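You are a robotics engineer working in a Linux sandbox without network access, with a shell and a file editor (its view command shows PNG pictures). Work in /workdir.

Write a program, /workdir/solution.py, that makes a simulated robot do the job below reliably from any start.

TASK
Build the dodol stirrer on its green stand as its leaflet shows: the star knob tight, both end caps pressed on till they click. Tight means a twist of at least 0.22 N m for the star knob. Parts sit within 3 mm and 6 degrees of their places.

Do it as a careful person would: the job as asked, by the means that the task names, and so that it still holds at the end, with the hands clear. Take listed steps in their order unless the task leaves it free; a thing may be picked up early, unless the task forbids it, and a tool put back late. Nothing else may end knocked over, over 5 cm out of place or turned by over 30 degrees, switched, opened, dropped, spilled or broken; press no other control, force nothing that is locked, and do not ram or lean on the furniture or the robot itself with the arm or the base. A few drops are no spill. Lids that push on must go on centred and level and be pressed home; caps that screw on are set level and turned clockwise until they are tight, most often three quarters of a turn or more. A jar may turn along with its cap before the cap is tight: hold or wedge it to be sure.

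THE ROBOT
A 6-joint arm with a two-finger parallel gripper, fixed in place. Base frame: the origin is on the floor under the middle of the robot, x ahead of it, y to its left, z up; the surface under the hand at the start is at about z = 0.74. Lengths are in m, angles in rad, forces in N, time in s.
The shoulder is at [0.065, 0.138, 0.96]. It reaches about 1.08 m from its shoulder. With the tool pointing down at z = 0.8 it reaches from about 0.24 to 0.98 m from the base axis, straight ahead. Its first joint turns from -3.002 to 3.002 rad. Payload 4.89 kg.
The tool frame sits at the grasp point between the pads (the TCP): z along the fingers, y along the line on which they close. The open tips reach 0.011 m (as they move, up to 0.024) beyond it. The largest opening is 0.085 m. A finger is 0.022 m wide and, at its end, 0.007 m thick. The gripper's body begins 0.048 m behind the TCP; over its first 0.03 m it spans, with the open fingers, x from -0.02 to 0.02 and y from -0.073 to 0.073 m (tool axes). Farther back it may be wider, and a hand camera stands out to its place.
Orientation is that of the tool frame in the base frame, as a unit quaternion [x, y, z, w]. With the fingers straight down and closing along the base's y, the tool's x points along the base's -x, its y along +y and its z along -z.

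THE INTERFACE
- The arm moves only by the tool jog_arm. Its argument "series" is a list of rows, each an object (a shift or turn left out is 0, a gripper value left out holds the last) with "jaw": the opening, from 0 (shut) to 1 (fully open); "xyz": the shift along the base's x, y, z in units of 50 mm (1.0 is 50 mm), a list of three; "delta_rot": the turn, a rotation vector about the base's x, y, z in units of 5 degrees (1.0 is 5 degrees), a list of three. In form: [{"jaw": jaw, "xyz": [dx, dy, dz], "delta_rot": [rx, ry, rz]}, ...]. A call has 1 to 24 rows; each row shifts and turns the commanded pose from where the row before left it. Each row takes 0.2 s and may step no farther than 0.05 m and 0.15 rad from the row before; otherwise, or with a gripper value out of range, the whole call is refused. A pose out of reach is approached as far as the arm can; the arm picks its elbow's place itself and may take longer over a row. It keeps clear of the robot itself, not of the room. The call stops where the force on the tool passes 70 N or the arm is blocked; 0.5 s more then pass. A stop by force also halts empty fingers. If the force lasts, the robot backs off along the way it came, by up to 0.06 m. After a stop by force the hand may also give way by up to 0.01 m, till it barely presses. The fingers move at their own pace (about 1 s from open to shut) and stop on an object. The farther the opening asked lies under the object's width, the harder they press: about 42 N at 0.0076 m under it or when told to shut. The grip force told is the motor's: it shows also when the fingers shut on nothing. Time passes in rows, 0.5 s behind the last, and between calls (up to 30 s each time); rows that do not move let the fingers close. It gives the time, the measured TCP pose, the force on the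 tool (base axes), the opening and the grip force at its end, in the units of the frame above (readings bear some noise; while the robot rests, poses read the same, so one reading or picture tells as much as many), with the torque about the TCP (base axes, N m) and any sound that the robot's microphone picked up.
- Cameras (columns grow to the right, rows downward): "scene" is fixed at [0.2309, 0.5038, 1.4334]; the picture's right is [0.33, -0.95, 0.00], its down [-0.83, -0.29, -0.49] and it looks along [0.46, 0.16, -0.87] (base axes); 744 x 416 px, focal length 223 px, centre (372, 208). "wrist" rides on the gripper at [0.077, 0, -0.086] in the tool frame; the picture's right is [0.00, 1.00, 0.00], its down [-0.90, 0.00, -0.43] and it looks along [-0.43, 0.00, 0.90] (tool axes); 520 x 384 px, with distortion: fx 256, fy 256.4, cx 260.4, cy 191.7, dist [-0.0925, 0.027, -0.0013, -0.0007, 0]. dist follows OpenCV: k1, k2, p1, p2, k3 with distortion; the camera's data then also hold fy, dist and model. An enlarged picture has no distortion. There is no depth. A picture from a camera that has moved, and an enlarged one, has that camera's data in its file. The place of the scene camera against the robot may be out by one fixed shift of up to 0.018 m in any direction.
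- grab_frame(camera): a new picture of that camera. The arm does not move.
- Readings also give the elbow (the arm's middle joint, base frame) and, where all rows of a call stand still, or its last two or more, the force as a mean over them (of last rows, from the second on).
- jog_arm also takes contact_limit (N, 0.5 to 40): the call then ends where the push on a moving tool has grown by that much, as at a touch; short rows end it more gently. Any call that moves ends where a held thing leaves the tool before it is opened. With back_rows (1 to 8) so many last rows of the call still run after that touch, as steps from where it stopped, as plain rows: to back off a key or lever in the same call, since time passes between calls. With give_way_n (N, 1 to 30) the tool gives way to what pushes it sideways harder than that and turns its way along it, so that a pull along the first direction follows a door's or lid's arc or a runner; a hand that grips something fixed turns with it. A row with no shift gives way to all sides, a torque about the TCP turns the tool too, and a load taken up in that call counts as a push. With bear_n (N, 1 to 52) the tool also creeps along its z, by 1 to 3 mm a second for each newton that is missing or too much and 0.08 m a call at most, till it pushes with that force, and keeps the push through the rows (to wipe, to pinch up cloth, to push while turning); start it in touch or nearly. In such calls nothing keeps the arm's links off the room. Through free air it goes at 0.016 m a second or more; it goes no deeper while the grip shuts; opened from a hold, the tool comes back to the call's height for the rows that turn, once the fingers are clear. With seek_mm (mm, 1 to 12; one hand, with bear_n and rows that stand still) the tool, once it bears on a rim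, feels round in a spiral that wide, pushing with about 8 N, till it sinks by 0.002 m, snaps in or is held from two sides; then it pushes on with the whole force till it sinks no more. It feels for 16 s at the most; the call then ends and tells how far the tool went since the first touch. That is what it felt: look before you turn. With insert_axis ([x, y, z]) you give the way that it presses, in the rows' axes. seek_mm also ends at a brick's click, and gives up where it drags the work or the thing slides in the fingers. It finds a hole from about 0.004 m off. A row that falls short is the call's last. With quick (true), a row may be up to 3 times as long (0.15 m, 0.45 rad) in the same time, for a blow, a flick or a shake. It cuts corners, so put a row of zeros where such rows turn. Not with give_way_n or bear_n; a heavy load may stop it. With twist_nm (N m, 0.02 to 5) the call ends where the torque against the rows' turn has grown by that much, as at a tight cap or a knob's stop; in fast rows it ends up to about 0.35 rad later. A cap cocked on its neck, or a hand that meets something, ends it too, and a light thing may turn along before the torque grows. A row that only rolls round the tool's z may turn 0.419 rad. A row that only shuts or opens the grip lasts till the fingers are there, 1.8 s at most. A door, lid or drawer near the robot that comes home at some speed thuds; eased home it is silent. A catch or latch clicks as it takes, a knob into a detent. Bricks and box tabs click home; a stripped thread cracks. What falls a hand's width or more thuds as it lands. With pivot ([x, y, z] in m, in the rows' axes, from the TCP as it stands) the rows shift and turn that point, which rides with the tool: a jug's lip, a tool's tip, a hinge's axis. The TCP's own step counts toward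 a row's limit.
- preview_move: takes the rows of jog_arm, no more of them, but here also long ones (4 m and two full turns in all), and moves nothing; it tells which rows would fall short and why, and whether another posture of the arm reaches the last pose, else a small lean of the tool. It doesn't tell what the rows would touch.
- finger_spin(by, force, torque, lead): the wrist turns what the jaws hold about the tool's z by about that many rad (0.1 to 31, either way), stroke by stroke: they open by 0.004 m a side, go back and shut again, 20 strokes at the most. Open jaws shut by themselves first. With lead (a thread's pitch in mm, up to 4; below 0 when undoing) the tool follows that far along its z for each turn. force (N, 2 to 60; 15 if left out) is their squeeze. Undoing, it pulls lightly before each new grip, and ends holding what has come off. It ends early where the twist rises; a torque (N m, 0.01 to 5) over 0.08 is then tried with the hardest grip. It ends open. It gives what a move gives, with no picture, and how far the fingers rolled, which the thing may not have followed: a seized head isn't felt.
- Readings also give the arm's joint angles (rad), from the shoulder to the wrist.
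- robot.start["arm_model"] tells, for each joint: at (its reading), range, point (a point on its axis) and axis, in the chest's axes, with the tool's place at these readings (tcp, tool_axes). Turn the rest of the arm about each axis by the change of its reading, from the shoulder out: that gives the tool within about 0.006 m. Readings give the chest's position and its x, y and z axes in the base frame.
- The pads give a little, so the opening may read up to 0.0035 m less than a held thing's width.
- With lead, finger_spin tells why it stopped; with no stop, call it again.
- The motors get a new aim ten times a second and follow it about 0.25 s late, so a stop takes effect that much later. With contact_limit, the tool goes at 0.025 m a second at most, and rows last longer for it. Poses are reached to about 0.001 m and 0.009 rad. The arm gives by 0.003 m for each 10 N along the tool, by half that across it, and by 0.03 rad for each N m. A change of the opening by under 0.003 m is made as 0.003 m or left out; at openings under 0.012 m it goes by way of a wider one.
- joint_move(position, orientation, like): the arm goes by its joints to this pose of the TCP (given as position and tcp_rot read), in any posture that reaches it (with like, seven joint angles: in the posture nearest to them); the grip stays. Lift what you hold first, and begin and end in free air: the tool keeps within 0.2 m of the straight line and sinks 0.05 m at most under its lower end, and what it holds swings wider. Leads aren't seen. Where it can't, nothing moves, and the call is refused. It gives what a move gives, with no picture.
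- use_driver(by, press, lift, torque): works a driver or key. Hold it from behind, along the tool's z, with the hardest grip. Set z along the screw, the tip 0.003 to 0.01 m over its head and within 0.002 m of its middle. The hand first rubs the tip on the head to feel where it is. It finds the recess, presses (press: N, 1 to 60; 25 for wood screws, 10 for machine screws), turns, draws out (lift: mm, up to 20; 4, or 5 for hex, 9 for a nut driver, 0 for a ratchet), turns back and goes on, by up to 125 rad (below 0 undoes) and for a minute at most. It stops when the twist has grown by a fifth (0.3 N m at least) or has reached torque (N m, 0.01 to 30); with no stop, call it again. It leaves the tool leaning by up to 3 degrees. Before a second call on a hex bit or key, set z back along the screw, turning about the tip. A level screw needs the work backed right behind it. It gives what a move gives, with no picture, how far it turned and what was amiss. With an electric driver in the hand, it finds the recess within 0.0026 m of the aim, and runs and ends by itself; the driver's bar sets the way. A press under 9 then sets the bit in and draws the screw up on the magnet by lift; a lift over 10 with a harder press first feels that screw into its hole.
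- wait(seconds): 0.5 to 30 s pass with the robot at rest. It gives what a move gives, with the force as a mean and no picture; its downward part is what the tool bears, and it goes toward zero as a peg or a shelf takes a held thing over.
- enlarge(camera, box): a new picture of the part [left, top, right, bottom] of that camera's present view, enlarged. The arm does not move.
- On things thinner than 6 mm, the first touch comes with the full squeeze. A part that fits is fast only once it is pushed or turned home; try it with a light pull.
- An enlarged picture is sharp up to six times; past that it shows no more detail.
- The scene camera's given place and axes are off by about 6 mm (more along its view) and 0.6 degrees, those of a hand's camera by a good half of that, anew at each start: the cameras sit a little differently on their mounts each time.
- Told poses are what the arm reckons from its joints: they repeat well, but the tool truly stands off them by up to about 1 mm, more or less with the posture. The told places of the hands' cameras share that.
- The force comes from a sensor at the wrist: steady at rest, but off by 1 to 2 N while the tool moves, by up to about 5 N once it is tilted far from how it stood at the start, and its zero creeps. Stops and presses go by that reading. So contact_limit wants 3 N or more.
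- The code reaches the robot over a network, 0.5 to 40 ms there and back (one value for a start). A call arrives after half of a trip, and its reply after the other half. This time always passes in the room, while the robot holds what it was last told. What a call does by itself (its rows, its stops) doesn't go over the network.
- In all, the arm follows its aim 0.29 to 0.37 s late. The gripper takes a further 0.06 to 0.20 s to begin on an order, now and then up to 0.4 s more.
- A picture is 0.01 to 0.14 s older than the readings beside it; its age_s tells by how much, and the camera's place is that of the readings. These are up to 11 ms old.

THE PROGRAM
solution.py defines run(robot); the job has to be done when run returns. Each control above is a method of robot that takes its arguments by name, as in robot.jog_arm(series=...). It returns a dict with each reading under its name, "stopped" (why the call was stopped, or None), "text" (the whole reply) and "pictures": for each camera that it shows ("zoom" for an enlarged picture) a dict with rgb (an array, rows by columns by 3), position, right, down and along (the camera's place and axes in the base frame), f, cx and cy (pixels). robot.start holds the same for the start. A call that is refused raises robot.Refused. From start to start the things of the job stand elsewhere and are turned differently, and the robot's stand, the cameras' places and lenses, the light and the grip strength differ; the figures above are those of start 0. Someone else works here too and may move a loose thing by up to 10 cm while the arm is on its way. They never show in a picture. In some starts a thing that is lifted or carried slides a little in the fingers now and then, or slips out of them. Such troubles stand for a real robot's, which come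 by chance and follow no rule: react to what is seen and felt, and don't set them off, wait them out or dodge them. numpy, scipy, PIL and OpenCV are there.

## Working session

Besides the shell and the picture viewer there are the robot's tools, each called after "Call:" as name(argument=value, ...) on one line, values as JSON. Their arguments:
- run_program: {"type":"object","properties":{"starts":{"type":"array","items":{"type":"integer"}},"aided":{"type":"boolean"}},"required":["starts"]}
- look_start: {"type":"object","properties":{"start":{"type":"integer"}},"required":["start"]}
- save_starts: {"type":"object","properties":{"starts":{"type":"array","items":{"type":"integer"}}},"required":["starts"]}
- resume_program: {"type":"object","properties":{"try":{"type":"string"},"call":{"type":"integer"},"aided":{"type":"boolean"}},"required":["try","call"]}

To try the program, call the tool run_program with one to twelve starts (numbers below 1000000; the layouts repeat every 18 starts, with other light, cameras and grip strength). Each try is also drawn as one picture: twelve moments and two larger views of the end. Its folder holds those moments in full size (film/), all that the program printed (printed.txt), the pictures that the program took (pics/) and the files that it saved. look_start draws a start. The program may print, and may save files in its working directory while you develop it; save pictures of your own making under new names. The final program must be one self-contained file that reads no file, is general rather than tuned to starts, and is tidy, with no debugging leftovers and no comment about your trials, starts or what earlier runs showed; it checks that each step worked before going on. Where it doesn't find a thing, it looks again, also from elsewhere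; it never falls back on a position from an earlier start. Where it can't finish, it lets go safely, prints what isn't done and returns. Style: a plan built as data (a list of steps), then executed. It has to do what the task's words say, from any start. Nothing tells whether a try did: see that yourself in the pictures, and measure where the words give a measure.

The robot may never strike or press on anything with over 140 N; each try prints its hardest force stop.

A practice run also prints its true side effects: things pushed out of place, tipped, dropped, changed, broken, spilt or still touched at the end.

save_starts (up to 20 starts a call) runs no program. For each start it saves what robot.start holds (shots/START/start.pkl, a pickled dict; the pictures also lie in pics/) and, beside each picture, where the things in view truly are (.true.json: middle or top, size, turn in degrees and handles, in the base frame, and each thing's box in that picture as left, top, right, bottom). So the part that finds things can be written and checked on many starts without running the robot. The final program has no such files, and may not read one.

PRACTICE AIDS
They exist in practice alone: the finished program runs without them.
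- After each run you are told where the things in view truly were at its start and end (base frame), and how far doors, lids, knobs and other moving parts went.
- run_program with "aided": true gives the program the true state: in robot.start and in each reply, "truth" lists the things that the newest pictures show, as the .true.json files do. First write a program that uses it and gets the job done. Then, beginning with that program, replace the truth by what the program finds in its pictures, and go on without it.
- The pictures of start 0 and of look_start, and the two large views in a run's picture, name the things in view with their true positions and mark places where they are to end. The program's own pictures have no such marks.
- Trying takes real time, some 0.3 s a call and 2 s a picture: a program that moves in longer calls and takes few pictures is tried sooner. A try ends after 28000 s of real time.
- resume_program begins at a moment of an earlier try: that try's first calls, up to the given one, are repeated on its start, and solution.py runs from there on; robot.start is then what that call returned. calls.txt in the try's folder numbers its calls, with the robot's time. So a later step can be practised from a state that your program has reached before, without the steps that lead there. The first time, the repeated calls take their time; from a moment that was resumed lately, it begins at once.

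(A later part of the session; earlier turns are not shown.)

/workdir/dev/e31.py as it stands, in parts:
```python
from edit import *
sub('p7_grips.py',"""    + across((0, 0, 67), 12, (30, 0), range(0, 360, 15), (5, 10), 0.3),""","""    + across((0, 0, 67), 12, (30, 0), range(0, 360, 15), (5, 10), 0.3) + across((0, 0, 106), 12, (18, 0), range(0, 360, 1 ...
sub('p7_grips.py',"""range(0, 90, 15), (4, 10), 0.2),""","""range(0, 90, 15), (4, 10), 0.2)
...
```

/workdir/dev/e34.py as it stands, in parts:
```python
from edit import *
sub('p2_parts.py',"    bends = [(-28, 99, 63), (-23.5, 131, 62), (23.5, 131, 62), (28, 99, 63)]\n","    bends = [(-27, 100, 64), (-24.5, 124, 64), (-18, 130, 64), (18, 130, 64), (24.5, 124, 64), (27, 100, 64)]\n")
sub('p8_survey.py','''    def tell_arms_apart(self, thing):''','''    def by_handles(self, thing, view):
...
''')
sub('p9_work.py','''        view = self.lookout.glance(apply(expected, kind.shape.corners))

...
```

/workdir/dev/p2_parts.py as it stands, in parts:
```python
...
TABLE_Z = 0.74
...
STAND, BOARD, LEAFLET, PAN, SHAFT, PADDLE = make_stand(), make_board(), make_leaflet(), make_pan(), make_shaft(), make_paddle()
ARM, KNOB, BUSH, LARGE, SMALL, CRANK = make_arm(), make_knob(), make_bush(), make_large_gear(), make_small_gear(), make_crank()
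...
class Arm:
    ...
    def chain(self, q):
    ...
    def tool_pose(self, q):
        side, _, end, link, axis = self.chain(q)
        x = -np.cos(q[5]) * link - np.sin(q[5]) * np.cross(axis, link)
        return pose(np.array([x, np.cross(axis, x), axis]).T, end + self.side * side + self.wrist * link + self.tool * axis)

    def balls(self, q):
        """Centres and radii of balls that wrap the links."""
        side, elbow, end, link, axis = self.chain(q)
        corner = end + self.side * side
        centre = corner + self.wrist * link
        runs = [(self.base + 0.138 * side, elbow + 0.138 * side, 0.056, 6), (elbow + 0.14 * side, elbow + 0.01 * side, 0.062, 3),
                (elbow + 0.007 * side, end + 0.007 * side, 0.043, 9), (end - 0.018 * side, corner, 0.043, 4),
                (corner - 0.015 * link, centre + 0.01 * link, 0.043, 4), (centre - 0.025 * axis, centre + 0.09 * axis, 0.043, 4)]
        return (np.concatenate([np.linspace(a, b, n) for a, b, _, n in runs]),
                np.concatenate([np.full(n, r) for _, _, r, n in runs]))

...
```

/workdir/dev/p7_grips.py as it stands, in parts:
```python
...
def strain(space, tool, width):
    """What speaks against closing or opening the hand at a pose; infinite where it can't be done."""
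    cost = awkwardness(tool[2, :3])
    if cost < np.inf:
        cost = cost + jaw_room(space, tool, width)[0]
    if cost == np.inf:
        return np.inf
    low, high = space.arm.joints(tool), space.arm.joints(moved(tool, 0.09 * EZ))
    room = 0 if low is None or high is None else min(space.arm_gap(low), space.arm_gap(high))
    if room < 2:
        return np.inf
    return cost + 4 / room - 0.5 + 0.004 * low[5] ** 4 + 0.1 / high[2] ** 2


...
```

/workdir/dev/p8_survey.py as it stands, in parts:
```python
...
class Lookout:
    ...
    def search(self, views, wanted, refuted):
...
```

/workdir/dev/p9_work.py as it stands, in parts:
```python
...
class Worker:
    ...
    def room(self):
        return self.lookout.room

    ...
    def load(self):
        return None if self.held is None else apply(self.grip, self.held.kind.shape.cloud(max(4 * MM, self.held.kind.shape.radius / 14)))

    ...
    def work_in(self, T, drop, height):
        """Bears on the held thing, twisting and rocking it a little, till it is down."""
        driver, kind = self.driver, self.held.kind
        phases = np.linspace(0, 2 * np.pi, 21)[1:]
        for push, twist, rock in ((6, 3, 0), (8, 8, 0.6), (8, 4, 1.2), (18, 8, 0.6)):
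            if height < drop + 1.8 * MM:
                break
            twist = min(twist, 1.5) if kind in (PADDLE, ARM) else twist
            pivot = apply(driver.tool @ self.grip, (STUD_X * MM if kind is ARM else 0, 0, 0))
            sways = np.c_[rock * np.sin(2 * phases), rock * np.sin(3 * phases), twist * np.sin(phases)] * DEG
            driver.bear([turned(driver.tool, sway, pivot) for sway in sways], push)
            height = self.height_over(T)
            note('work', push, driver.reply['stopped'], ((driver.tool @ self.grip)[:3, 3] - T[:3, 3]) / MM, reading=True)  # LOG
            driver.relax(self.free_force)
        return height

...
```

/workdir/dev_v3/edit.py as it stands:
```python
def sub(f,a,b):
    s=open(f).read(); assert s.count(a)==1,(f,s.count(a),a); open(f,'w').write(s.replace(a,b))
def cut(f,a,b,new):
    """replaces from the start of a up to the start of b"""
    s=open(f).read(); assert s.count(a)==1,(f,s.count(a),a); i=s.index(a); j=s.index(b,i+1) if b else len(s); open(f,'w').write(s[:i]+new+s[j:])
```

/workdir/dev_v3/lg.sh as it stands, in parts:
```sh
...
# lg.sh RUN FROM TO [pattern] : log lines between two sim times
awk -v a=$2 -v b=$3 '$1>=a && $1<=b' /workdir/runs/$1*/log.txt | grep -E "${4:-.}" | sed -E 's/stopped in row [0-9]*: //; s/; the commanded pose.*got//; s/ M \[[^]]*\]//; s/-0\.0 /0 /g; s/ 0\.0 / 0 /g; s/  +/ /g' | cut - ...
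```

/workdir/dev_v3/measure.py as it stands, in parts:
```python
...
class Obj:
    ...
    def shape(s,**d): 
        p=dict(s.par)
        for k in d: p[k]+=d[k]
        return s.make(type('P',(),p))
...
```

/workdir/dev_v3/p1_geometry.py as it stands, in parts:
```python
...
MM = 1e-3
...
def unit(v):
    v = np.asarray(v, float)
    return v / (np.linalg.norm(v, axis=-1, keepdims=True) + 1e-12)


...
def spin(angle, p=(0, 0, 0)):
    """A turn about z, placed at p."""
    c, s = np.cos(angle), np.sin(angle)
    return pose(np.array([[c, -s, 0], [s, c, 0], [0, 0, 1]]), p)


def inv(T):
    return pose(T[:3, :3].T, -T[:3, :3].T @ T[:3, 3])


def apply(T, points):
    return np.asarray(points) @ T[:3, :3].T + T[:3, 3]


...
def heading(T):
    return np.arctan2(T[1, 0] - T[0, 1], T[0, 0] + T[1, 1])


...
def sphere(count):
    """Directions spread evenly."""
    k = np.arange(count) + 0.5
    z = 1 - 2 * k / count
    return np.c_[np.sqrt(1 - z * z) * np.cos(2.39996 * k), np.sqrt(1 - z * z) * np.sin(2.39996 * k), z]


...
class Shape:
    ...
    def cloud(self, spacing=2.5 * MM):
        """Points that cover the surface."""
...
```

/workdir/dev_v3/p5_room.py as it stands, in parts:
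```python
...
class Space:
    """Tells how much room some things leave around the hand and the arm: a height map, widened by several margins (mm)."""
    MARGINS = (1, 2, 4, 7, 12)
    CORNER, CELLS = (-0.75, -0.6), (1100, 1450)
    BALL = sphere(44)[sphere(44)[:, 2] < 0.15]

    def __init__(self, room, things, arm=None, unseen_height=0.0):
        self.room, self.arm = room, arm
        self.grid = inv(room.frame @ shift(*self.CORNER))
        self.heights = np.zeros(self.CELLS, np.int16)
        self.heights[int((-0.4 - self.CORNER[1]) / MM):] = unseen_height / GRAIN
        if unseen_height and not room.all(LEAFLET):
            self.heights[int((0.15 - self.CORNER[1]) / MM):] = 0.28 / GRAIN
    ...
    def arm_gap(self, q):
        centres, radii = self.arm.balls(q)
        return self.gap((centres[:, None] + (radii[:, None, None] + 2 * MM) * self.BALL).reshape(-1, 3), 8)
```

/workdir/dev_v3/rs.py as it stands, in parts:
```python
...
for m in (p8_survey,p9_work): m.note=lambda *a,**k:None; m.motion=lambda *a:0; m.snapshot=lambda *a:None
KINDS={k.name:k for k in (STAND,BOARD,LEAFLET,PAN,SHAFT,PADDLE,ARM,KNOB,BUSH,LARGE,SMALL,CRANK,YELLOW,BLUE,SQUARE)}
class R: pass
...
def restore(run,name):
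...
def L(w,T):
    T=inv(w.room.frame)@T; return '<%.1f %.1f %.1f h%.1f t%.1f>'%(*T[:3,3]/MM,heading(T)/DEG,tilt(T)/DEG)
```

```bash
cd /workdir/runs; ls; for r in 012_* 013_* 014_*; do echo "== $r $(grep -c leant $r/replies.txt)"; done; grep -B1 -A3 leant 014_start19/replies.txt | cut -c1-700 | head -30
```

```text
002_start12
003_start12
004_start12
005_start12
006_start8
007_start18
007_start19
008_start18
008_start19
008_start20
009_start21
009_start22
009_start23
009_start24
009_start25
009_start26
009_start27
009_start28
009_start29
009_start30
009_start31
009_start32
010_start33
010_start34
010_start35
010_start36
010_start37
010_start38
011_start40
011_start41
012_start40
012_start41
012_start42
012_start43
012_start44
012_start56
013_start18
013_start19
013_start30
013_start32
013_start34
013_start35
014_start18
014_start19
014_start26
014_start27
014_start30
014_start32
== 012_start40 0
== 012_start41 0
== 012_start42 1
== 012_start43 0
== 012_start44 7
== 012_start56 0
== 013_start18 0
== 013_start19 0
== 013_start30 0
== 013_start32 0
== 013_start34 0
== 013_start35 0
== 014_start18 0
== 014_start19 4
== 014_start26 26
== 014_start27 0
== 014_start30 0
== 014_start32 0
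jog_arm {'series': 16, 'contact_limit': 7}
   time_s: 817.4 | position: [0.5439, 0.5089, 0.8302] | tcp_rot: [-0.321, 0.768, 0.214, 0.511] | wrist_force: [0.4, -1.2, -0.8] | torque: [0.02, -0.05, 0.2] | grip_width: 0.0499 | grip_force: 26.8 | joint angles: [0.534, 0.927, 0.0, 2.007, 4.096, 1.333, -0.101] | elbow: [0.3489, 0.1789, 1.215] | joints allow a turn about the tool's z of: [3.142, -2.967] | the forearm leant on something, up to 56 N | chest position: [-0.0009, -0.0002, 0.96] | chest axes: [[1.0, 0.0, 0.0011], [0.0, 1.0, 0.0001], [-0.0011, -0.0001, 1.0]] | hardest press of base, trunk or arm so far: 56 N
jog_arm {'series': 20, 'bear_n': 6, 'insert_axis': [0, 0, -1]}
   time_s: 819.1 | position: [0.5449, 0.5077, 0.8241] | tcp_rot: [-0.33, 0.765, 0.218, 0.508] | wrist_force: [-0.5, -1.9, -1.4] | torque: [-0.02, 0.03, 0.18] | grip_width: 0.0499 | grip_force: 26.7 | joint angles: [0.522, 0.939, 0.0, 2.005, 4.1, 1.304, -0.117] | elbow: [0.3541, 0.1769, 1.2111] | joints allow a turn about the tool's z of: [3.142, -2.793] | the forearm leant on something, up to 77 N | chest position: [-0.0004, 0.0001, 0.9599] | chest axes: [[1.0, 0.0, 0.0005], [0.0, 1.0, 0.0], [-0.0005, 0.0, 1.0]] | hardest press of base, trunk or arm so far: 77 N | stops so far: 1 | stopped in row 6: the arm was blocked (forearm on something outside); the commanded pose is now the measured on
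jog_arm {'series': 1}
   time_s: 820.6 | position: [0.5457, 0.5077, 0.8228] | tcp_rot: [-0.329, 0.765, 0.218, 0.509] | wrist_force: [0.2, -1.0, -1.0] | mean force: [0.21, -1.29, -0.74] | torque: [0.04, -0.09, 0.19] | grip_width: 0.0581 | grip_force: 0.0 | joint angles: [0.522, 0.942, 0.0, 2.002, 4.103, 1.304, -0.117] | elbow: [0.355, 0.178, 1.21] | joints allow a turn about the tool's z of: [3.142, -2.793] | the forearm leant on something, up to 28 N | chest position: [-0.0001, 0.0001, 0.9599] | chest axes: [[1.0, 0.0, 0.0001], [0.0, 1.0, 0.0], [-0.0001, 0.0, 1.0]] | hardest press of base, trunk or arm so far: 77 N | stops so far: 1
jog_arm {'series': 6}
   time_s: 822.5 | position: [0.5456, 0.5075, 0.8826] | tcp_rot: [-0.33, 0.765, 0.218, 0.508] | wrist_force: [0.5, -1.3, -0.6] | torque: [0.05, -0.02, 0.22] | grip_width: 0.0581 | grip_force: 0.0 | joint angles: [0.522, 0.791, 0.0, 2.046, 3.992, 1.304, -0.117] | elbow: [0.3181, 0.157, 1.2591] | joints allow a turn about the tool's z of: [3.142, -2.793] | the forearm leant on something, up to 6 N | chest position: [-0.0001, 0.0001, 0.9599] | chest axes: [[1.0, 0.0, 0.0001], [0.0, 1.0, 0.0], [-0.0001, 0.0, 1.0]] | hardest press of base, trunk or arm so far: 77 N | stops so far: 1
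jog_arm {'series': 17}
   time_s: 826.8 | position: [0.5548, 0.5175, 0.9053] | tcp_rot: [0.367, 0.93, -0.001, 0.0] | wrist_force: [0.0, 0.1, 0.9] | torque: [0.01, 0.03, 0.04] | grip_width: 0.024 | grip_force: 0.1 | joint angles: [0.62, 0.616, 0.0, 1.374, 1.988, 1.571, 1.37] | elbow: [0.256, 0.148, 1.3069] | joints allow a turn about the tool's z of: [1.571, -4.363] | chest position: [-0.0, 0.0001, 0.9599] | chest axes: [[1.0, 0.0, 0.0], [0.0, 1.0, 0.0], [0.0, 0.0, 1.0]] | hardest press of base, trunk or arm so far: 77 N | stops so far: 1
jog_arm {'series': 3}
```

```bash
cd /workdir/dev; cat > t29.py <<'EOF'
from rs import *
import re,ast
for run in ('012_start42','012_start44','014_start19','014_start26'):
    d=glob.glob('/workdir/runs/'+run)[0]
    log=[(int(l.split()[0]),int(l.rsplit('#',1)[1])) for l in open(d+'/log.txt') if re.search(r'#\d+$',l)]
    lines=[l for l in open(d+'/replies.txt') if 'leant' in l]
    for l in lines[:3]+lines[3::6]:
        t=float(re.search(r'time_s: ([\d.]+)',l)[1]); q=np.delete(ast.literal_eval(re.search(r'joint angles: (\[.*?\])',l)[1]),2)
        n=[k for tt,k in log if tt<=t][-1]
        w=restore(run,n); arm=w.driver.arm; F=inv(w.room.frame)
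        side,elbow,end,link,axis=arm.chain(q)
        e=apply(F,end)/MM
        near=sorted((np.linalg.norm(apply(th.T,th.kind.shape.cloud())-end,axis=1).min()/MM,th.kind.name) for th in w.room.things if th is not w.held)
        print(run,t,re.search(r'the \w+ leant on something, up to \d+ N',l)[0],q,'end',e.round(),'fore dir',(F[:3,:3]@unit(end-elbow)).round(2),'link',(F[:3,:3]@link).round(2),[(round(a),b) for a,b in near[:2]], 'walls',round(w.room.side*1000),round(w.room.back*1000))
print(arm.upper,arm.fore,arm.side,arm.wrist,arm.tool,arm.base)
EOF
python t29.py; python - <<'EOF'
import pickle
s=pickle.load(open('/workdir/runs/014_start19/dbg/start.pkl','rb'))
import pprint; pprint.pprint(s['arm_model'])
EOF
```

```text
012_start42 217.4 the forearm leant on something, up to 6 N [-0.557  0.831  2.145  3.951  1.112 -0.293] end [ 336. -298.  120.] fore dir [ 0.09  0.14 -0.99] link [0.3  0.48 0.83] [(61, 'gear arm'), (158, 'brass bush')] walls 578 348
012_start44 174.1 the forearm leant on something, up to 80 N [-0.374  0.998  1.752  3.901  1.232 -0.157] end [ 369. -298.   88.] fore dir [ 0.14  0.36 -0.92] link [0.15 0.38 0.91] [(66, 'large gear'), (127, 'parts board')] walls 578 351
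012_start44 175.4 the forearm leant on something, up to 77 N [-0.374  0.997  1.752  3.906  1.225 -0.164] end [ 369. -298.   88.] fore dir [ 0.14  0.36 -0.92] link [0.15 0.37 0.92] [(67, 'large gear'), (127, 'parts board')] walls 578 351
012_start44 176.7 the forearm leant on something, up to 76 N [-0.382  0.998  1.747  3.897  1.196 -0.183] end [ 374. -298.   89.] fore dir [ 0.14  0.36 -0.92] link [0.15 0.38 0.91] [(67, 'large gear'), (127, 'parts board')] walls 578 351
012_start44 177.8 the forearm leant on something, up to 73 N [-0.382  1.     1.742  3.897  1.194 -0.185] end [ 374. -297.   88.] fore dir [ 0.15  0.36 -0.92] link [0.15 0.37 0.91] [(66, 'large gear'), (126, 'parts board')] walls 578 351
014_start19 817.4 the forearm leant on something, up to 56 N [ 0.534  0.927  2.007  4.096  1.333 -0.101] end [ 381. -280.   91.] fore dir [ 0.05  0.2  -0.98] link [0.1  0.39 0.92] [(66, 'star knob'), (105, 'small gear')] walls 578 351
014_start19 819.1 the forearm leant on something, up to 77 N [ 0.522  0.939  2.005  4.1    1.304 -0.117] end [ 386. -282.   87.] fore dir [ 0.05  0.19 -0.98] link [0.1  0.39 0.92] [(60, 'star knob'), (107, 'small gear')] walls 578 351
014_start19 820.6 the forearm leant on something, up to 28 N [ 0.522  0.942  2.002  4.103  1.304 -0.117] end [ 386. -281.   86.] fore dir [ 0.05  0.19 -0.98] link [0.1  0.39 0.92] [(59, 'star knob'), (106, 'small gear')] walls 578 351
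014_start19 822.5 the forearm leant on something, up to 6 N [ 0.522  0.791  2.046  3.992  1.304 -0.117] end [ 386. -282.  145.] fore dir [ 0.08  0.29 -0.95] link [0.1  0.39 0.91] [(118, 'star knob'), (132, 'small gear')] walls 578 351
014_start26 137.3 the forearm leant on something, up to 101 N [-0.377  0.969  1.766  3.958  1.215 -0.127] end [ 371. -300.  101.] fore dir [ 0.15  0.37 -0.92] link [0.13 0.32 0.94] [(79, 'large gear'), (136, 'parts board')] walls 574 351
014_start26 139.6 the forearm leant on something, up to 74 N [-0.387  0.995  1.754  3.979  1.189 -0.14 ] end [ 376. -301.   89.] fore dir [ 0.14  0.35 -0.92] link [0.13 0.31 0.94] [(67, 'large gear'), (130, 'parts board')] walls 574 351
014_start26 141.0 the forearm leant on something, up to 19 N [-0.387  0.995  1.756  3.981  1.187 -0.14 ] end [ 376. -302.   89.] fore dir [ 0.14  0.35 -0.92] link [0.13 0.31 0.94] [(67, 'large gear'), (130, 'parts board')] walls 574 351
014_start26 142.4 the forearm leant on something, up to 71 N [-0.393  0.997  1.751  3.969  1.171 -0.145] end [ 379. -302.   89.] fore dir [ 0.15  0.35 -0.92] link [0.13 0.32 0.94] [(67, 'large gear'), (130, 'parts board')] walls 574 351
014_start26 158.5 the forearm leant on something, up to 19 N [-0.38   1.     1.751  3.993  1.196 -0.133] end [ 373. -299.   87.] fore dir [ 0.14  0.35 -0.92] link [0.12 0.3  0.95] [(65, 'large gear'), (127, 'parts board')] walls 574 351
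014_start26 166.9 the forearm leant on something, up to 38 N [-0.398  1.005  1.733  3.976  1.141 -0.134] end [ 384. -297.   87.] fore dir [ 0.15  0.36 -0.92] link [0.13 0.3  0.95] [(65, 'large gear'), (126, 'parts board')] walls 574 351
014_start26 184.1 the forearm leant on something, up to 100 N [-0.389  1.019  1.724  4.009  1.164 -0.131] end [ 380. -294.   82.] fore dir [ 0.15  0.36 -0.92] link [0.11 0.28 0.95] [(60, 'large gear'), (120, 'parts board')] walls 574 351
0.4250011265444708 0.39199771677816236 0.13401898 0.10000126 0.24202024 [0.0599 0.     0.96  ]
{'at': [1.44042, -0.04084, 0.0, 1.86279, 1.82212, 1.57115, 1.44025],
 'axis': [[0.0, 0.0, 1.0],
          [-0.9915, 0.1301, 0.0],
          [0.0, 0.0, 0.0],
          [-0.9915, 0.1301, 0.0],
          [0.9915, -0.1301, 0.0],
          [-0.1301, -0.9915, 0.0],
          [0.0003, 0.0, -1.0]],
 'point': [[0.06, 0.0, 0.0],
           [-0.0768, 0.018, 0.0],
           [-0.0768, 0.018, 0.0],
           [0.0508, -0.0163, 0.4246],
           [0.1002, 0.3602, 0.3272],
           [-0.0257, 0.3767, 0.3272],
           [-0.0127, 0.4759, 0.2272]],
 'range': [[-2.96706, 2.96706],
           [-1.65806, 1.95477],
           [0.0, 0.0],
           [0.03491, 2.86234],
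           [-1.15192, 4.76475],
           [-2.96706, 2.96706],
           [-3.05433, 3.05433]],
 'slides': [False, False, False, False, False, False, False],
 'tcp': [-0.0126, 0.4758, 0.0851],
 'tool_axes': [[-1.0, -0.0002, -0.0003],
               [-0.0002, 1.0, 0.0],
               [0.0003, 0.0, -1.0]]}
```

```bash
cd /workdir/dev; cat > t29.py <<'EOF'
from rs import *
import re,ast
def segd(P,a,b):
    t=np.clip((P-a)@(b-a)/((b-a)@(b-a)),0,1); return np.linalg.norm(P-a-t[:,None]*(b-a),axis=1),t
for run in ('012_start42','012_start44','014_start19','014_start26'):
    d=glob.glob('/workdir/runs/'+run)[0]
    log=[(int(l.split()[0]),int(l.rsplit('#',1)[1])) for l in open(d+'/log.txt') if re.search(r'#\d+$',l)]
    lines=[l for l in open(d+'/replies.txt') if 'leant' in l]
    for l in lines[:2]:
        t=float(re.search(r'time_s: ([\d.]+)',l)[1]); q=np.delete(ast.literal_eval(re.search(r'joint angles: (\[.*?\])',l)[1]),2)
        n=[k for tt,k in log if tt<=t][-1]
        w=restore(run,n); arm=w.driver.arm; F=inv(w.room.frame)
        side,elbow,end,link,axis=arm.chain(q); corner=end+arm.side*side; centre=corner+arm.wrist*link
        print(run,t,'end',(apply(F,end)/MM).round(),'corner',(apply(F,corner)/MM).round(),'centre',(apply(F,centre)/MM).round(),'tcp',L(w,arm.tool_pose(q)))
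        for name,a,b in (('fore',elbow,end),('w1',end,corner),('w2',corner,centre)):
            out=[]
            for th in w.room.things:
                if th is w.held: continue
                P=apply(th.T,th.kind.shape.cloud()); dd,tt=segd(P,a,b); k=dd.argmin()
                out.append((round(dd[k]/MM),th.kind.name,round(tt[k],2),(apply(F,P[k])/MM).round().tolist()))
            print('   ',name,sorted(out)[:2])
EOF
python t29.py; grep -B3 -A2 leant /workdir/runs/012_start42/replies.txt | cut -c1-420; cat /workdir/runs/012_start42/*.txt | grep -i -E "side eff|pushed|moved" | cut -c1-300| head; ls /workdir/runs/014_start26 /workdir/runs/014_start26/film
```

```text
012_start42 217.4 end [ 336. -298.  120.] corner [ 222. -227.  120.] centre [ 251. -180.  203.] tcp <255.0 29.4 80.8 h88.9 t120.2>
    fore [(61, 'gear arm', np.float64(1.0), [361.0, -250.0, 91.0]), (158, 'brass bush', np.float64(1.0), [327.0, -168.0, 31.0])]
    w1 [(61, 'gear arm', np.float64(0.03), [361.0, -250.0, 91.0]), (120, 'parts board', np.float64(1.0), [222.0, -185.0, 8.0])]
    w2 [(119, 'gear arm', np.float64(0.0), [276.0, -233.0, 13.0]), (120, 'parts board', np.float64(0.0), [222.0, -185.0, 8.0])]
012_start44 174.1 end [ 369. -298.   88.] corner [ 245. -249.   88.] centre [ 260. -211.  179.] tcp <261.1 12.3 86.2 h89.1 t112.6>
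    fore [(66, 'large gear', np.float64(1.0), [374.0, -299.0, 22.0]), (127, 'parts board', np.float64(1.0), [369.0, -200.0, 8.0])]
    w1 [(66, 'large gear', np.float64(0.0), [374.0, -299.0, 22.0]), (85, 'brass bush', np.float64(1.0), [205.0, -212.0, 23.0])]
    w2 [(85, 'brass bush', np.float64(0.0), [205.0, -212.0, 23.0]), (94, 'parts board', np.float64(0.0), [243.0, -200.0, 8.0])]
012_start44 175.4 end [ 369. -298.   88.] corner [ 245. -249.   88.] centre [ 259. -212.  180.] tcp <259.5 12.6 88.4 h89.1 t112.2>
    fore [(67, 'large gear', np.float64(1.0), [374.0, -299.0, 22.0]), (127, 'parts board', np.float64(1.0), [369.0, -200.0, 8.0])]
    w1 [(67, 'large gear', np.float64(0.0), [374.0, -299.0, 22.0]), (85, 'brass bush', np.float64(1.0), [205.0, -212.0, 23.0])]
    w2 [(85, 'brass bush', np.float64(0.0), [205.0, -212.0, 23.0]), (94, 'parts board', np.float64(0.0), [243.0, -200.0, 8.0])]
014_start19 817.4 end [ 381. -280.   91.] corner [ 251. -246.   91.] centre [ 261. -208.  183.] tcp <259.4 15.4 89.7 h90.5 t112.7>
    fore [(66, 'star knob', np.float64(1.0), [391.0, -280.0, 27.0]), (105, 'small gear', np.float64(1.0), [341.0, -187.0, 66.0])]
    w1 [(66, 'star knob', np.float64(0.0), [391.0, -280.0, 27.0]), (73, 'large gear', np.float64(1.0), [235.0, -260.0, 22.0])]
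    w2 [(73, 'large gear', np.float64(0.0), [235.0, -260.0, 22.0]), (96, 'parts board', np.float64(0.0), [250.0, -201.0, 8.0])]
014_start19 819.1 end [ 386. -282.   87.] corner [ 256. -247.   87.] centre [ 267. -208.  178.] tcp <260.6 14.9 84.0 h91.5 t112.9>
    fore [(60, 'star knob', np.float64(1.0), [391.0, -280.0, 27.0]), (107, 'small gear', np.float64(1.0), [338.0, -192.0, 52.0])]
    w1 [(60, 'star knob', np.float64(0.0), [391.0, -280.0, 27.0]), (69, 'large gear', np.float64(1.0), [235.0, -260.0, 22.0])]
    w2 [(69, 'large gear', np.float64(0.0), [235.0, -260.0, 22.0]), (92, 'parts board', np.float64(0.0), [255.0, -201.0, 8.0])]
014_start26 137.3 end [ 371. -300.  101.] corner [ 247. -251.  101.] centre [ 259. -219.  195.] tcp <259.4 10.2 117.3 h89.8 t108.6>
    fore [(79, 'large gear', np.float64(1.0), [374.0, -301.0, 22.0]), (136, 'parts board', np.float64(1.0), [372.0, -200.0, 8.0])]
    w1 [(79, 'large gear', np.float64(0.0), [374.0, -301.0, 22.0]), (96, 'brass bush', np.float64(1.0), [205.0, -213.0, 23.0])]
    w2 [(96, 'brass bush', np.float64(0.0), [205.0, -213.0, 23.0]), (106, 'parts board', np.float64(0.0), [247.0, -201.0, 8.0])]
014_start26 139.6 end [ 376. -301.   89.] corner [ 252. -250.   89.] centre [ 265. -220.  183.] tcp <261.3 10.6 108.4 h90.4 t108.1>
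    fore [(67, 'large gear', np.float64(1.0), [375.0, -302.0, 22.0]), (130, 'parts board', np.float64(1.0), [378.0, -200.0, 8.0])]
    w1 [(67, 'large gear', np.float64(0.02), [374.0, -301.0, 22.0]), (90, 'brass bush', np.float64(1.0), [205.0, -213.0, 23.0])]
    w2 [(90, 'brass bush', np.float64(0.0), [205.0, -213.0, 23.0]), (96, 'parts board', np.float64(0.0), [252.0, -201.0, 8.0])]
jog_arm {'series': 2, 'contact_limit': 10}
   time_s: 213.4 | position: [0.7089, -0.1203, 0.8679] | tcp_rot: [0.009, 0.868, -0.003, 0.496] | wrist_force: [-0.7, -0.1, 1.3] | torque: [0.03, 0.13, 0.01] | grip_width: 0.05 | grip_force: 38.4 | joint angles: [-0.559, 0.696, 0.0, 2.171, 3.836, 1.11, -0.293] | elbow: [0.2949, -0.139, 1.286] | joints allow a turn about the tool's z of: [3.316, -2.618] | chest position: [-0.0001, -0.0, 0.9599] | chest axes: [[1.0, 0.
jog_arm {'series': 16, 'contact_limit': 8}
   time_s: 217.4 | position: [0.7093, -0.1203, 0.8217] | tcp_rot: [0.007, 0.866, -0.005, 0.499] | wrist_force: [-0.7, 0.3, 1.8] | torque: [0.02, 0.18, -0.09] | grip_width: 0.05 | grip_force: 38.9 | joint angles: [-0.557, 0.831, 0.0, 2.145, 3.951, 1.112, -0.293] | elbow: [0.33, -0.1599, 1.2472] | joints allow a turn about the tool's z of: [3.316, -2.618] | the forearm leant on something, up to 6 N | chest position: [-
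jog_arm {'series': 1}
   time_s: 218.7 | position: [0.7093, -0.1203, 0.8217] | tcp_rot: [0.007, 0.866, -0.005, 0.499] | wrist_force: [-0.7, 0.1, 1.6] | mean force: [-0.9, 0.07, 1.77] | torque: [0.03, 0.14, -0.08] | grip_width: 0.0587 | grip_force: 0.1 | joint angles: [-0.557, 0.831, 0.0, 2.145, 3.951, 1.112, -0.293] | elbow: [0.33, -0.1599, 1.2472] | joints allow a turn about the tool's z of: [3.316, -2.618] | chest position: [-0.0001, -0
/workdir/runs/014_start26:
calls.txt
dbg
film
film.png
log.txt
pics
printed.txt
replies.txt
solution.py

/workdir/runs/014_start26/film:
00_0s.png
01_68s.png
02_124s.png
03_174s.png
04_270s.png
05_378s.png
06_592s.png
07_811s.png
08_998s.png
09_1169s.png
10_1441s.png
11_1626s.png
```

View /workdir/runs/014_start26/film/03_174s.png

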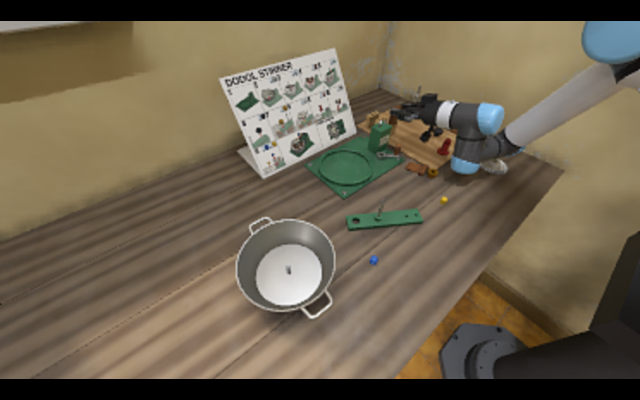

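```bash
cd /workdir/dev; cat > t30.py <<'EOF'
from rs import *
import re,ast,os
def segd(P,a,b):
    t=np.clip((P-a)@(b-a)/((b-a)@(b-a)),0,1); return np.linalg.norm(P-a-t[:,None]*(b-a),axis=1),t
res={k:[] for k in ('fore','w1','w2','w3','upper')}
for d in sorted(glob.glob('/workdir/runs/01[234]_*')):
    run=os.path.basename(d)
    log=[(int(l.split()[0]),int(l.rsplit('#',1)[1])) for l in open(d+'/log.txt') if re.search(r'#\d+$',l)]
    cache={}
    for l in open(d+'/replies.txt'):
        if 'joint angles' not in l or 'leant' in l: continue
        t=float(re.search(r'time_s: ([\d.]+)',l)[1]); q=np.delete(ast.literal_eval(re.search(r'joint angles: (\[.*?\])',l)[1]),2)
        ns=[k for tt,k in log if tt<=t]
        if not ns or t<70: continue
        if 'arm' not in cache: cache['arm']=restore(run,ns[-1]).driver.arm
        arm=cache['arm']
        side,elbow,end,link,axis=arm.chain(q); corner=end+arm.side*side; centre=corner+arm.wrist*link
        if min(end[2],centre[2])>TABLE_Z+0.24 and 'F' in cache:
            e=apply(cache['F'],np.array([end,corner,centre,elbow]))
            if e[:,0].max()<0.5 and e[:,1].max()<0.1: continue
        n=ns[-1]
        if n not in cache:
            D=pickle.load(open(f'{d}/dbg/{n:03d}.pkl','rb'))
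            st=D['things'][0][1]; cache['F']=inv(spin(heading(st),(*st[:2,3],TABLE_Z)))
            cache[n]=[(nm,apply(T,KINDS[nm].shape.cloud(4*MM))) for nm,T,f,lv,h in D['things'] if not h],D['side']
        F=cache['F']
        for name,a,b in (('fore',elbow,end),('w1',end+0.04*side,corner),('w2',corner,centre),('w3',centre,centre+0.09*axis)):
            out=[(min(a[2],b[2])-TABLE_Z,'table',float(b[2]<a[2])),(cache[n][1]+0.025-apply(F,np.array([a,b]))[:,0].max(),'wall',-1)]
            for nm,P in cache[n][0]:
                dd,tt=segd(P,a,b); k=dd.argmin(); out.append((dd[k],nm,tt[k]))
            m=min(out); res[name].append((round(m[0]/MM),m[1],round(float(m[2]),2),run,t))
for k,v in res.items():
    seen=set(); print(k)
    for e in sorted(v):
        if (e[1],e[3]) in seen: continue
        seen.add((e[1],e[3])); print('   ',e)
        if len(seen)>6: break
EOF
time python t30.py; grep -l -E "leant|blocked" /workdir/runs/00*/*.txt /workdir/runs/010*/*.txt | head
```

```text
/workdir/runs/004_start12/printed.txt
/workdir/runs/005_start12/printed.txtTraceback (most recent call last):
  File "/workdir/dev/t30.py", line 15, in <module>
    if 'arm' not in cache: cache['arm']=restore(run,ns[-1]).driver.arm
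                                        ~~~~~~~^^^^^^^^^^^^
  File "/workdir/dev/rs.py", line 29, in restore
    w.show=[(KINDS[n],T) for n,T in D.get('show',[])]
             ~~~~~^^^
KeyError: 'hole of a cap'

real	0m9.422s
user	0m7.250s
sys	0m0.228s
```

```bash
cd /workdir/dev; sed -i 's/YELLOW,BLUE,SQUARE)}/YELLOW,BLUE,SQUARE,CAP_HOLE,HANDLES)}/' rs.py; time python t30.py; grep -h -E "leant|blocked" /workdir/runs/00[45]*/printed.txt | cut -c1-500 | head -8
```

```text
fore
    (61, 'gear arm', 1.0, '012_start42', 218.7)
    (66, 'table', 1.0, '013_start35', 900.0)
    (72, 'small gear', 1.0, '012_start43', 326.9)
    (75, 'parts board', 1.0, '012_start56', 238.4)
    (77, 'large gear', 1.0, '014_start26', 174.1)
    (83, 'small gear', 1.0, '013_start30', 147.2)
    (87, 'small gear', 1.0, '014_start30', 150.1)
w1
    (60, 'gear arm', 0.39, '012_start56', 327.4)
    (64, 'crank', 0.72, '012_start41', 136.2)
    (66, 'table', 0.0, '013_start35', 900.0)
    (70, 'gear arm', 0.0, '012_start42', 218.7)
    (72, 'parts board', 0.38, '012_start56', 238.4)
    (88, 'large gear', 0.0, '014_start26', 174.1)
    (89, 'stand', 1.0, '012_start43', 378.5)
w2
    (66, 'table', 0.0, '013_start35', 900.0)
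    (69, 'crank', 0.0, '012_start41', 136.2)
    (72, 'parts board', 0.0, '012_start56', 238.4)
    (81, 'gear arm', 0.13, '012_start56', 327.4)
    (89, 'stand', 0.0, '012_start43', 378.5)
    (93, 'large gear', 0.0, '013_start18', 182.6)
    (95, 'brass bush', 0.0, '014_start26', 174.1)
w3
    (55, 'leaflet', 1.0, '012_start43', 378.5)
    (68, 'large gear', 1.0, '014_start19', 1081.9)
    (71, 'small gear', 1.0, '012_start56', 238.4)
    (82, 'stand', 1.0, '014_start19', 865.9)
    (83, 'leaflet', 1.0, '012_start42', 116.5)
    (84, 'table', 1.0, '013_start30', 897.4)
    (86, 'leaflet', 1.0, '012_start41', 809.4)
upper
stopped the arm was blocked (forearm on something outside); the commanded pose is now the measured one
stopped the arm was blocked (forearm on something outside); the commanded pose is now the measured one
stopped the arm was blocked (forearm on something outside); the commanded pose is now the measured one
stopped the arm was blocked; the commanded pose is now the measured one
stopped the arm was blocked; the commanded pose is now the measured one
stopped the arm was blocked; the commanded pose is now the measured one
stopped the arm was blocked; the commanded pose is now the measured one
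stopped the arm was blocked (forearm on something outside); the commanded pose is now the measured one
real	0m13.544s
user	0m11.378s
sys	0m0.168s
```

```bash
cd /workdir/dev; cat t14.py; cat edit.py; cp -r /workdir/dev /workdir/dev_v4
```

```text
"""offline check of the planner on the surveyed rooms"""
from t11 import *
import p8_survey, p9_work
from p9_work import *
for m in (p8_survey,p9_work): m.note=lambda *a,**k:None; m.motion=lambda *a:0
class R: pass
V=len(sys.argv)==2; T0=time.time()
def worker(n):
    st,cams,views,truth,room=room_of(n); r=R(); r.start=st; w=Worker(r,leaflet_plan()); w.lookout.room=room; room.back=0.351
    for th in room.things:
        if th.kind not in (STAND,LEAFLET): th.views=views; w.lookout.settle(th)
    return w
def dry(w):
    out=[]
    def pick(thing,choose):
        c,g,pl=choose()
        if g is None: raise Blocked(thing)
        g=grips(thing.kind)[g]; out.append('%s%s %.1f(%d,%d)'%('' if pl.step else '~',thing.kind.name[:2]+thing.kind.name[-1],c,g.width*1000,g.slant/DEG)); V and print(out[-1],round(time.time()-T0),flush=True); w.held=thing; return pl
    def put(pl):
        w.held.T=pl.T
        if pl.step: pl.step.thing=w.held; w.held.fitted=True
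        w.held=None
    w.pick,w.put=pick,put; w.tighten=w.click=lambda s:None
    for step in w.plan:
        try: w.do(step)
        except Trouble as e:
            out.append('!!%s'%e); th=[t for t in w.room.all(step.kind) if t.loose][-1]; out.append(str((inv(w.room.frame)@th.T)[:3,3].round(3))+' t%d %s'%(tilt(th.T)/DEG,th.level)); th.T=w.seat(step); th.fitted=True; step.thing=th
    return ' | '.join(out)
if __name__=='__main__':
    for n in map(int,sys.argv[1:]):
        t0=time.time(); print(n%18,dry(worker(n)),round(time.time()-t0),'s',flush=True)
def sub(f,a,b):
    s=open(f).read(); assert s.count(a)==1,(f,s.count(a),a); open(f,'w').write(s.replace(a,b))
def cut(f,a,b,new):
    """replaces from the start of a up to the start of b"""
    s=open(f).read(); assert s.count(a)==1,(f,s.count(a),a); i=s.index(a); j=s.index(b,i+1) if b else len(s); open(f,'w').write(s[:i]+new+s[j:])
```

```bash
cd /workdir/dev; python - <<'EOF'
from edit import *
cut('p2_parts.py',"        runs = [(self.base + 0.138","        return (np.concatenate([np.linspace",
"""        runs = [(self.base + 0.138 * side, elbow + 0.138 * side, 0.058, 6), (elbow + 0.14 * side, elbow + 0.01 * side, 0.064, 3),
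                (elbow + 0.007 * side, end + 0.007 * side + 0.012 * unit(end - elbow), 0.056, 11), (end - 0.012 * side, corner, 0.054, 5),
                (corner - 0.012 * link, centre + 0.01 * link, 0.052, 4), (centre - 0.02 * axis, centre + 0.09 * axis, 0.047, 4)]
""")
sub('p5_room.py',"BALL = sphere(44)[sphere(44)[:, 2] < 0.15]","BALL = sphere(140)[sphere(140)[:, 2] < 0.1]")
sub('p5_room.py',"(radii[:, None, None] + 2 * MM) * self.BALL","radii[:, None, None] * self.BALL")
sub('p7_grips.py',"    if room < 2:\n","    if room < 4:\n")
sub('p9_work.py',"if kind in (PADDLE, ARM) else twist","if kind in (PAN, PADDLE, ARM) else twist")
EOF
(python t14.py 18 19 20 21 22 23 24 25 > /tmp/a.txt 2>&1 &  python t14.py 26 28 30 32 34 35 36 37 38 > /tmp/b.txt 2>&1; wait); cat /tmp/a.txt /tmp/b.txt
```

```text
0 ~stb 0.6(39,7) | ~pae 4.0(50,59) | ~pae 7.5(16,90) | pan 0.2(10,0) | pat 1.8(12,7) | pae 0.9(16,0) | ~pae 5.5(50,59) | pae 0.9(16,0) | ~pae 6.1(50,45) | pae 0.9(16,0) | gem 1.0(44,0) | stb 0.2(39,0) | ~brh 5.1(31,67) | brh 0.7(31,0) | lar 1.2(26,0) | smr 1.2(24,15) | crk 1.2(26,0) | yep 2.5(18,22) | blp 3.5(18,15) 13 s
1 pan 0.4(10,0) | pat 1.4(12,7) | ~pae 8.7(50,82) | ~pae 7.6(50,59) | pae 0.9(16,0) | ~pae 6.6(50,45) | pae 0.9(16,0) | ~pae 11.6(16,90) | ~pae 7.5(50,59) | pae 0.9(16,0) | gem 1.0(44,0) | stb 0.2(39,0) | brh 0.8(31,0) | lar 1.2(26,0) | smr 0.8(24,0) | crk 6.4(20,0) | yep 2.0(18,15) | blp 2.4(18,22) 8 s
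2 ~stb 0.2(39,0) | ~blp 0.3(18,0) | ~crk 0.6(26,0) | ~pae 6.0(50,45) | ~pae 9.1(16,90) | pan 0.2(10,0) | pat 1.6(12,15) | pae 0.9(16,0) | ~pae 4.8(16,37) | pae 0.9(16,0) | ~pae 11.4(16,90) | pae 3.4(16,15) | gem 1.0(44,0) | stb 0.2(39,0) | brh 0.7(31,0) | lar 2.2(26,7) | smr 0.8(24,0) | crk 1.3(26,0) | yep 0.8(18,0) | blp 0.9(18,0) 8 s
3 ~stb 0.1(39,0) | ~pae 0.6(16,0) | ~yep 0.8(18,0) | pan 0.2(10,0) | pat 0.7(12,0) | pae 1.0(16,0) | ~pae 5.9(50,67) | pae 0.9(16,0) | ~pae 10.8(16,90) | ~pae 7.5(50,59) | pae 0.9(16,0) | gem 1.0(44,0) | stb 0.2(39,0) | brh 3.1(31,15) | lar 1.2(26,0) | smr 1.1(24,7) | crk 1.5(26,0) | yep 0.8(18,0) | blp 1.3(18,7) 5 s
4 ~pae 3.2(50,59) | ~pae 4.1(50,45) | pan 0.3(10,0) | pat 1.9(12,7) | pae 1.1(16,0) | pae 1.2(16,0) | pae 1.1(16,0) | gem 1.0(44,0) | ~stb 3.2(39,7) | stb 0.2(39,0) | brh 0.8(31,0) | lar 1.2(26,0) | smr 0.9(24,0) | crk 3.1(26,15) | yep 2.4(18,22) | blp 0.9(18,0) 5 s
5 ~stb 0.2(39,0) | ~pae 5.8(50,59) | pan 0.2(10,0) | pat 0.8(12,0) | pae 0.9(16,0) | ~pae 5.4(50,15) | pae 0.9(16,0) | ~pae 9.3(50,82) | ~pae 7.7(50,59) | pae 0.8(16,0) | gem 1.0(44,0) | stb 0.2(39,0) | brh 0.7(31,0) | lar 1.2(26,0) | smr 0.9(24,0) | crk 1.2(26,0) | yep 1.0(18,0) | blp 0.9(18,7) 5 s
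6 ~stb 0.2(39,0) | ~pae 7.5(50,119) | pan 0.2(10,0) | pat 0.5(12,0) | ~pae 8.7(50,82) | ~pae 7.8(50,45) | pae 0.9(16,0) | ~pae 5.9(50,45) | pae 0.9(16,0) | ~pae 5.9(50,52) | pae 0.9(16,0) | gem 1.0(44,0) | stb 0.2(39,0) | brh 0.7(31,0) | lar 1.2(26,0) | smr 0.8(24,0) | crk 1.3(26,0) | yep 2.1(18,15) | blp 2.4(18,22) 6 s
7 ~gem 0.6(44,0) | ~pae 6.7(50,82) | ~yep 3.2(18,52) | pan 0.3(10,0) | pat 1.7(12,7) | ~pae 6.0(50,45) | pae 1.0(16,0) | ~pae 9.1(50,82) | ~pae 7.9(50,37) | pae 1.0(16,0) | ~pae 11.3(16,90) | pae 3.6(16,22) | gem 1.0(44,0) | ~stb 2.7(39,22) | stb 0.2(39,0) | brh 0.7(31,0) | lar 1.2(26,0) | smr 0.9(24,0) | crk 1.3(26,0) | yep 0.9(18,0) | blp 0.9(18,0) 11 s
8 ~blp 5.4(18,97) | ~pae 4.4(50,59) | pan 0.3(10,0) | pat 0.7(12,0) | pae 1.0(16,0) | ~pae 11.6(16,90) | ~pae 7.7(50,59) | pae 1.0(16,0) | ~pae 11.5(16,90) | pae 3.4(16,22) | gem 1.1(44,0) | stb 0.2(39,0) | brh 0.8(31,0) | lar 1.3(26,0) | smr 0.9(24,0) | crk 6.3(20,7) | yep 0.9(18,0) | blp 5.1(18,29) 14 s
10 ~yep 0.3(18,0) | ~pae 4.6(50,67) | pan 0.2(10,0) | ~pat 5.8(12,59) | pat 0.5(12,0) | pae 0.9(16,0) | ~pae 8.5(50,82) | ~pae 7.6(50,59) | pae 0.9(16,0) | ~pae 11.8(42,105) | ~pae 7.5(50,59) | pae 0.9(16,0) | gem 1.0(44,0) | stb 0.6(39,0) | brh 0.7(31,0) | lar 1.2(26,0) | smr 0.8(24,0) | crk 1.3(26,0) | yep 0.8(18,0) | blp 0.9(18,0) 9 s
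12 ~pae 6.6(42,89) | ~pae 4.0(50,59) | ~blp 1.9(18,15) | pan 0.3(10,0) | pat 0.8(12,0) | pae 0.9(16,0) | ~pae 5.5(50,59) | pae 0.9(16,0) | ~pae 10.9(16,90) | ~pae 7.5(50,59) | pae 0.9(16,0) | gem 5.0(44,0) | stb 0.2(39,0) | brh 2.4(31,15) | lar 1.2(26,0) | smr 0.8(24,0) | crk 1.3(26,0) | ~yep 9.2(18,89) | yep 7.1(18,45) | blp 0.9(18,0) 9 s
14 ~stb 0.2(39,0) | ~blp 1.4(18,15) | ~pae 6.9(42,89) | ~pae 7.6(16,90) | pan 0.2(10,0) | pat 2.2(12,15) | ~pae 5.7(50,59) | pae 1.0(16,0) | ~pae 5.7(50,59) | pae 1.0(16,0) | ~pae 8.7(50,89) | ~pae 7.7(50,59) | pae 1.0(16,0) | gem 1.0(44,0) | stb 0.2(39,0) | brh 0.8(31,0) | lar 1.2(26,0) | smr 0.8(24,0) | crk 1.3(26,0) | yep 1.7(18,0) | blp 0.9(18,0) 9 s
16 ~stb 0.2(39,0) | ~yep 1.4(18,15) | ~pae 6.9(42,89) | pan 0.4(10,7) | pat 1.2(12,0) | ~pae 5.7(50,59) | pae 1.0(16,0) | ~pae 11.8(16,90) | ~pae 7.9(50,59) | pae 1.2(16,0) | ~pae 10.7(16,90) | pae 3.4(16,15) | gem 1.1(44,0) | stb 0.2(39,0) | brh 0.8(31,0) | lar 1.3(26,0) | smr 1.5(24,22) | crk 4.4(26,0) | yep 1.0(18,0) | blp 2.4(18,22) 12 s
17 ~smr 0.5(14,0) | pan 0.3(10,0) | pat 2.9(12,29) | ~pae 5.7(50,59) | pae 1.0(16,0) | ~pae 10.9(16,90) | ~pae 7.8(50,59) | pae 1.1(16,0) | ~pae 10.5(16,90) | pae 3.4(16,15) | gem 1.1(44,0) | ~stb 3.8(39,37) | stb 0.2(39,0) | brh 0.8(31,0) | lar 1.3(26,0) | smr 0.9(24,0) | crk 1.6(26,0) | yep 0.9(18,0) | ~blp 5.9(18,52) | blp 1.0(18,0) 9 s
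0 ~stb 0.5(39,7) | ~pae 4.0(50,59) | ~pae 7.5(16,90) | pan 0.2(10,0) | pat 1.8(12,7) | pae 0.9(16,0) | ~pae 5.5(50,59) | pae 0.9(16,0) | ~pae 5.9(50,59) | pae 0.9(16,0) | gem 1.0(44,0) | stb 0.2(39,0) | ~brh 5.1(31,67) | brh 0.7(31,0) | lar 1.2(26,0) | smr 1.2(24,15) | crk 1.2(26,0) | yep 2.4(18,22) | blp 2.3(18,0) 6 s
1 pan 0.4(10,0) | ~pat 5.6(12,45) | pat 0.5(12,0) | ~pae 8.7(50,82) | ~pae 7.6(50,59) | pae 0.9(16,0) | ~pae 7.0(50,45) | pae 0.9(16,0) | ~pae 11.5(16,90) | ~pae 7.5(50,59) | pae 0.9(16,0) | gem 1.0(44,0) | stb 0.2(39,0) | brh 0.8(31,0) | lar 1.2(26,0) | smr 0.8(24,0) | crk 6.4(20,0) | yep 2.0(18,15) | blp 2.4(18,22) 7 s
2 ~stb 0.2(39,0) | ~blp 0.3(18,0) | ~crk 0.5(26,0) | ~pae 6.0(50,45) | ~pae 9.1(16,90) | pan 0.3(10,0) | pat 1.6(12,15) | pae 0.9(16,0) | ~pae 4.8(16,37) | pae 0.9(16,0) | ~pae 11.5(16,90) | pae 3.4(16,15) | gem 1.1(44,0) | stb 0.2(39,0) | brh 0.7(31,0) | lar 2.2(26,7) | smr 0.8(24,0) | crk 1.3(26,0) | yep 0.8(18,0) | blp 0.9(18,0) 7 s
```

```bash
cd /workdir/dev; grep -h -o "stopped in row [0-9]*: [^|]*" /workdir/runs/01[234]_*/replies.txt | sed 's/row [0-9]*/row N/; s/[0-9.]\+/N/g' | sort | uniq -c | sort -rn | head -20; grep -n "def __init__(self, start)" -A4 p2_parts.py; grep -n "np.full(n, r)" p2_parts.py
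```

```text
    170 stopped in row N: the force on the tool changed by as much as was asked; the commanded pose now lies on the row's line, as far along as the tool got
     21 stopped in row N: the arm was blocked (forearm on something outside); the commanded pose is now the measured one
     14 stopped in row N: it sank and bears again, or is held from two sides; the commanded pose is now the measured one
     12 stopped in row N: the held thing left the tool; the commanded pose is now the measured one
216:    def __init__(self, start):
217-        model = start['arm_model']
218-        points, axes = np.array(model['point']), np.array(model['axis'])
219-        self.limits = np.delete(np.array(model['range']), 2, 0)
220-        self.base = points[0] + start['chest position']
274:                np.concatenate([np.full(n, r) for _, _, r, n in runs]))
```

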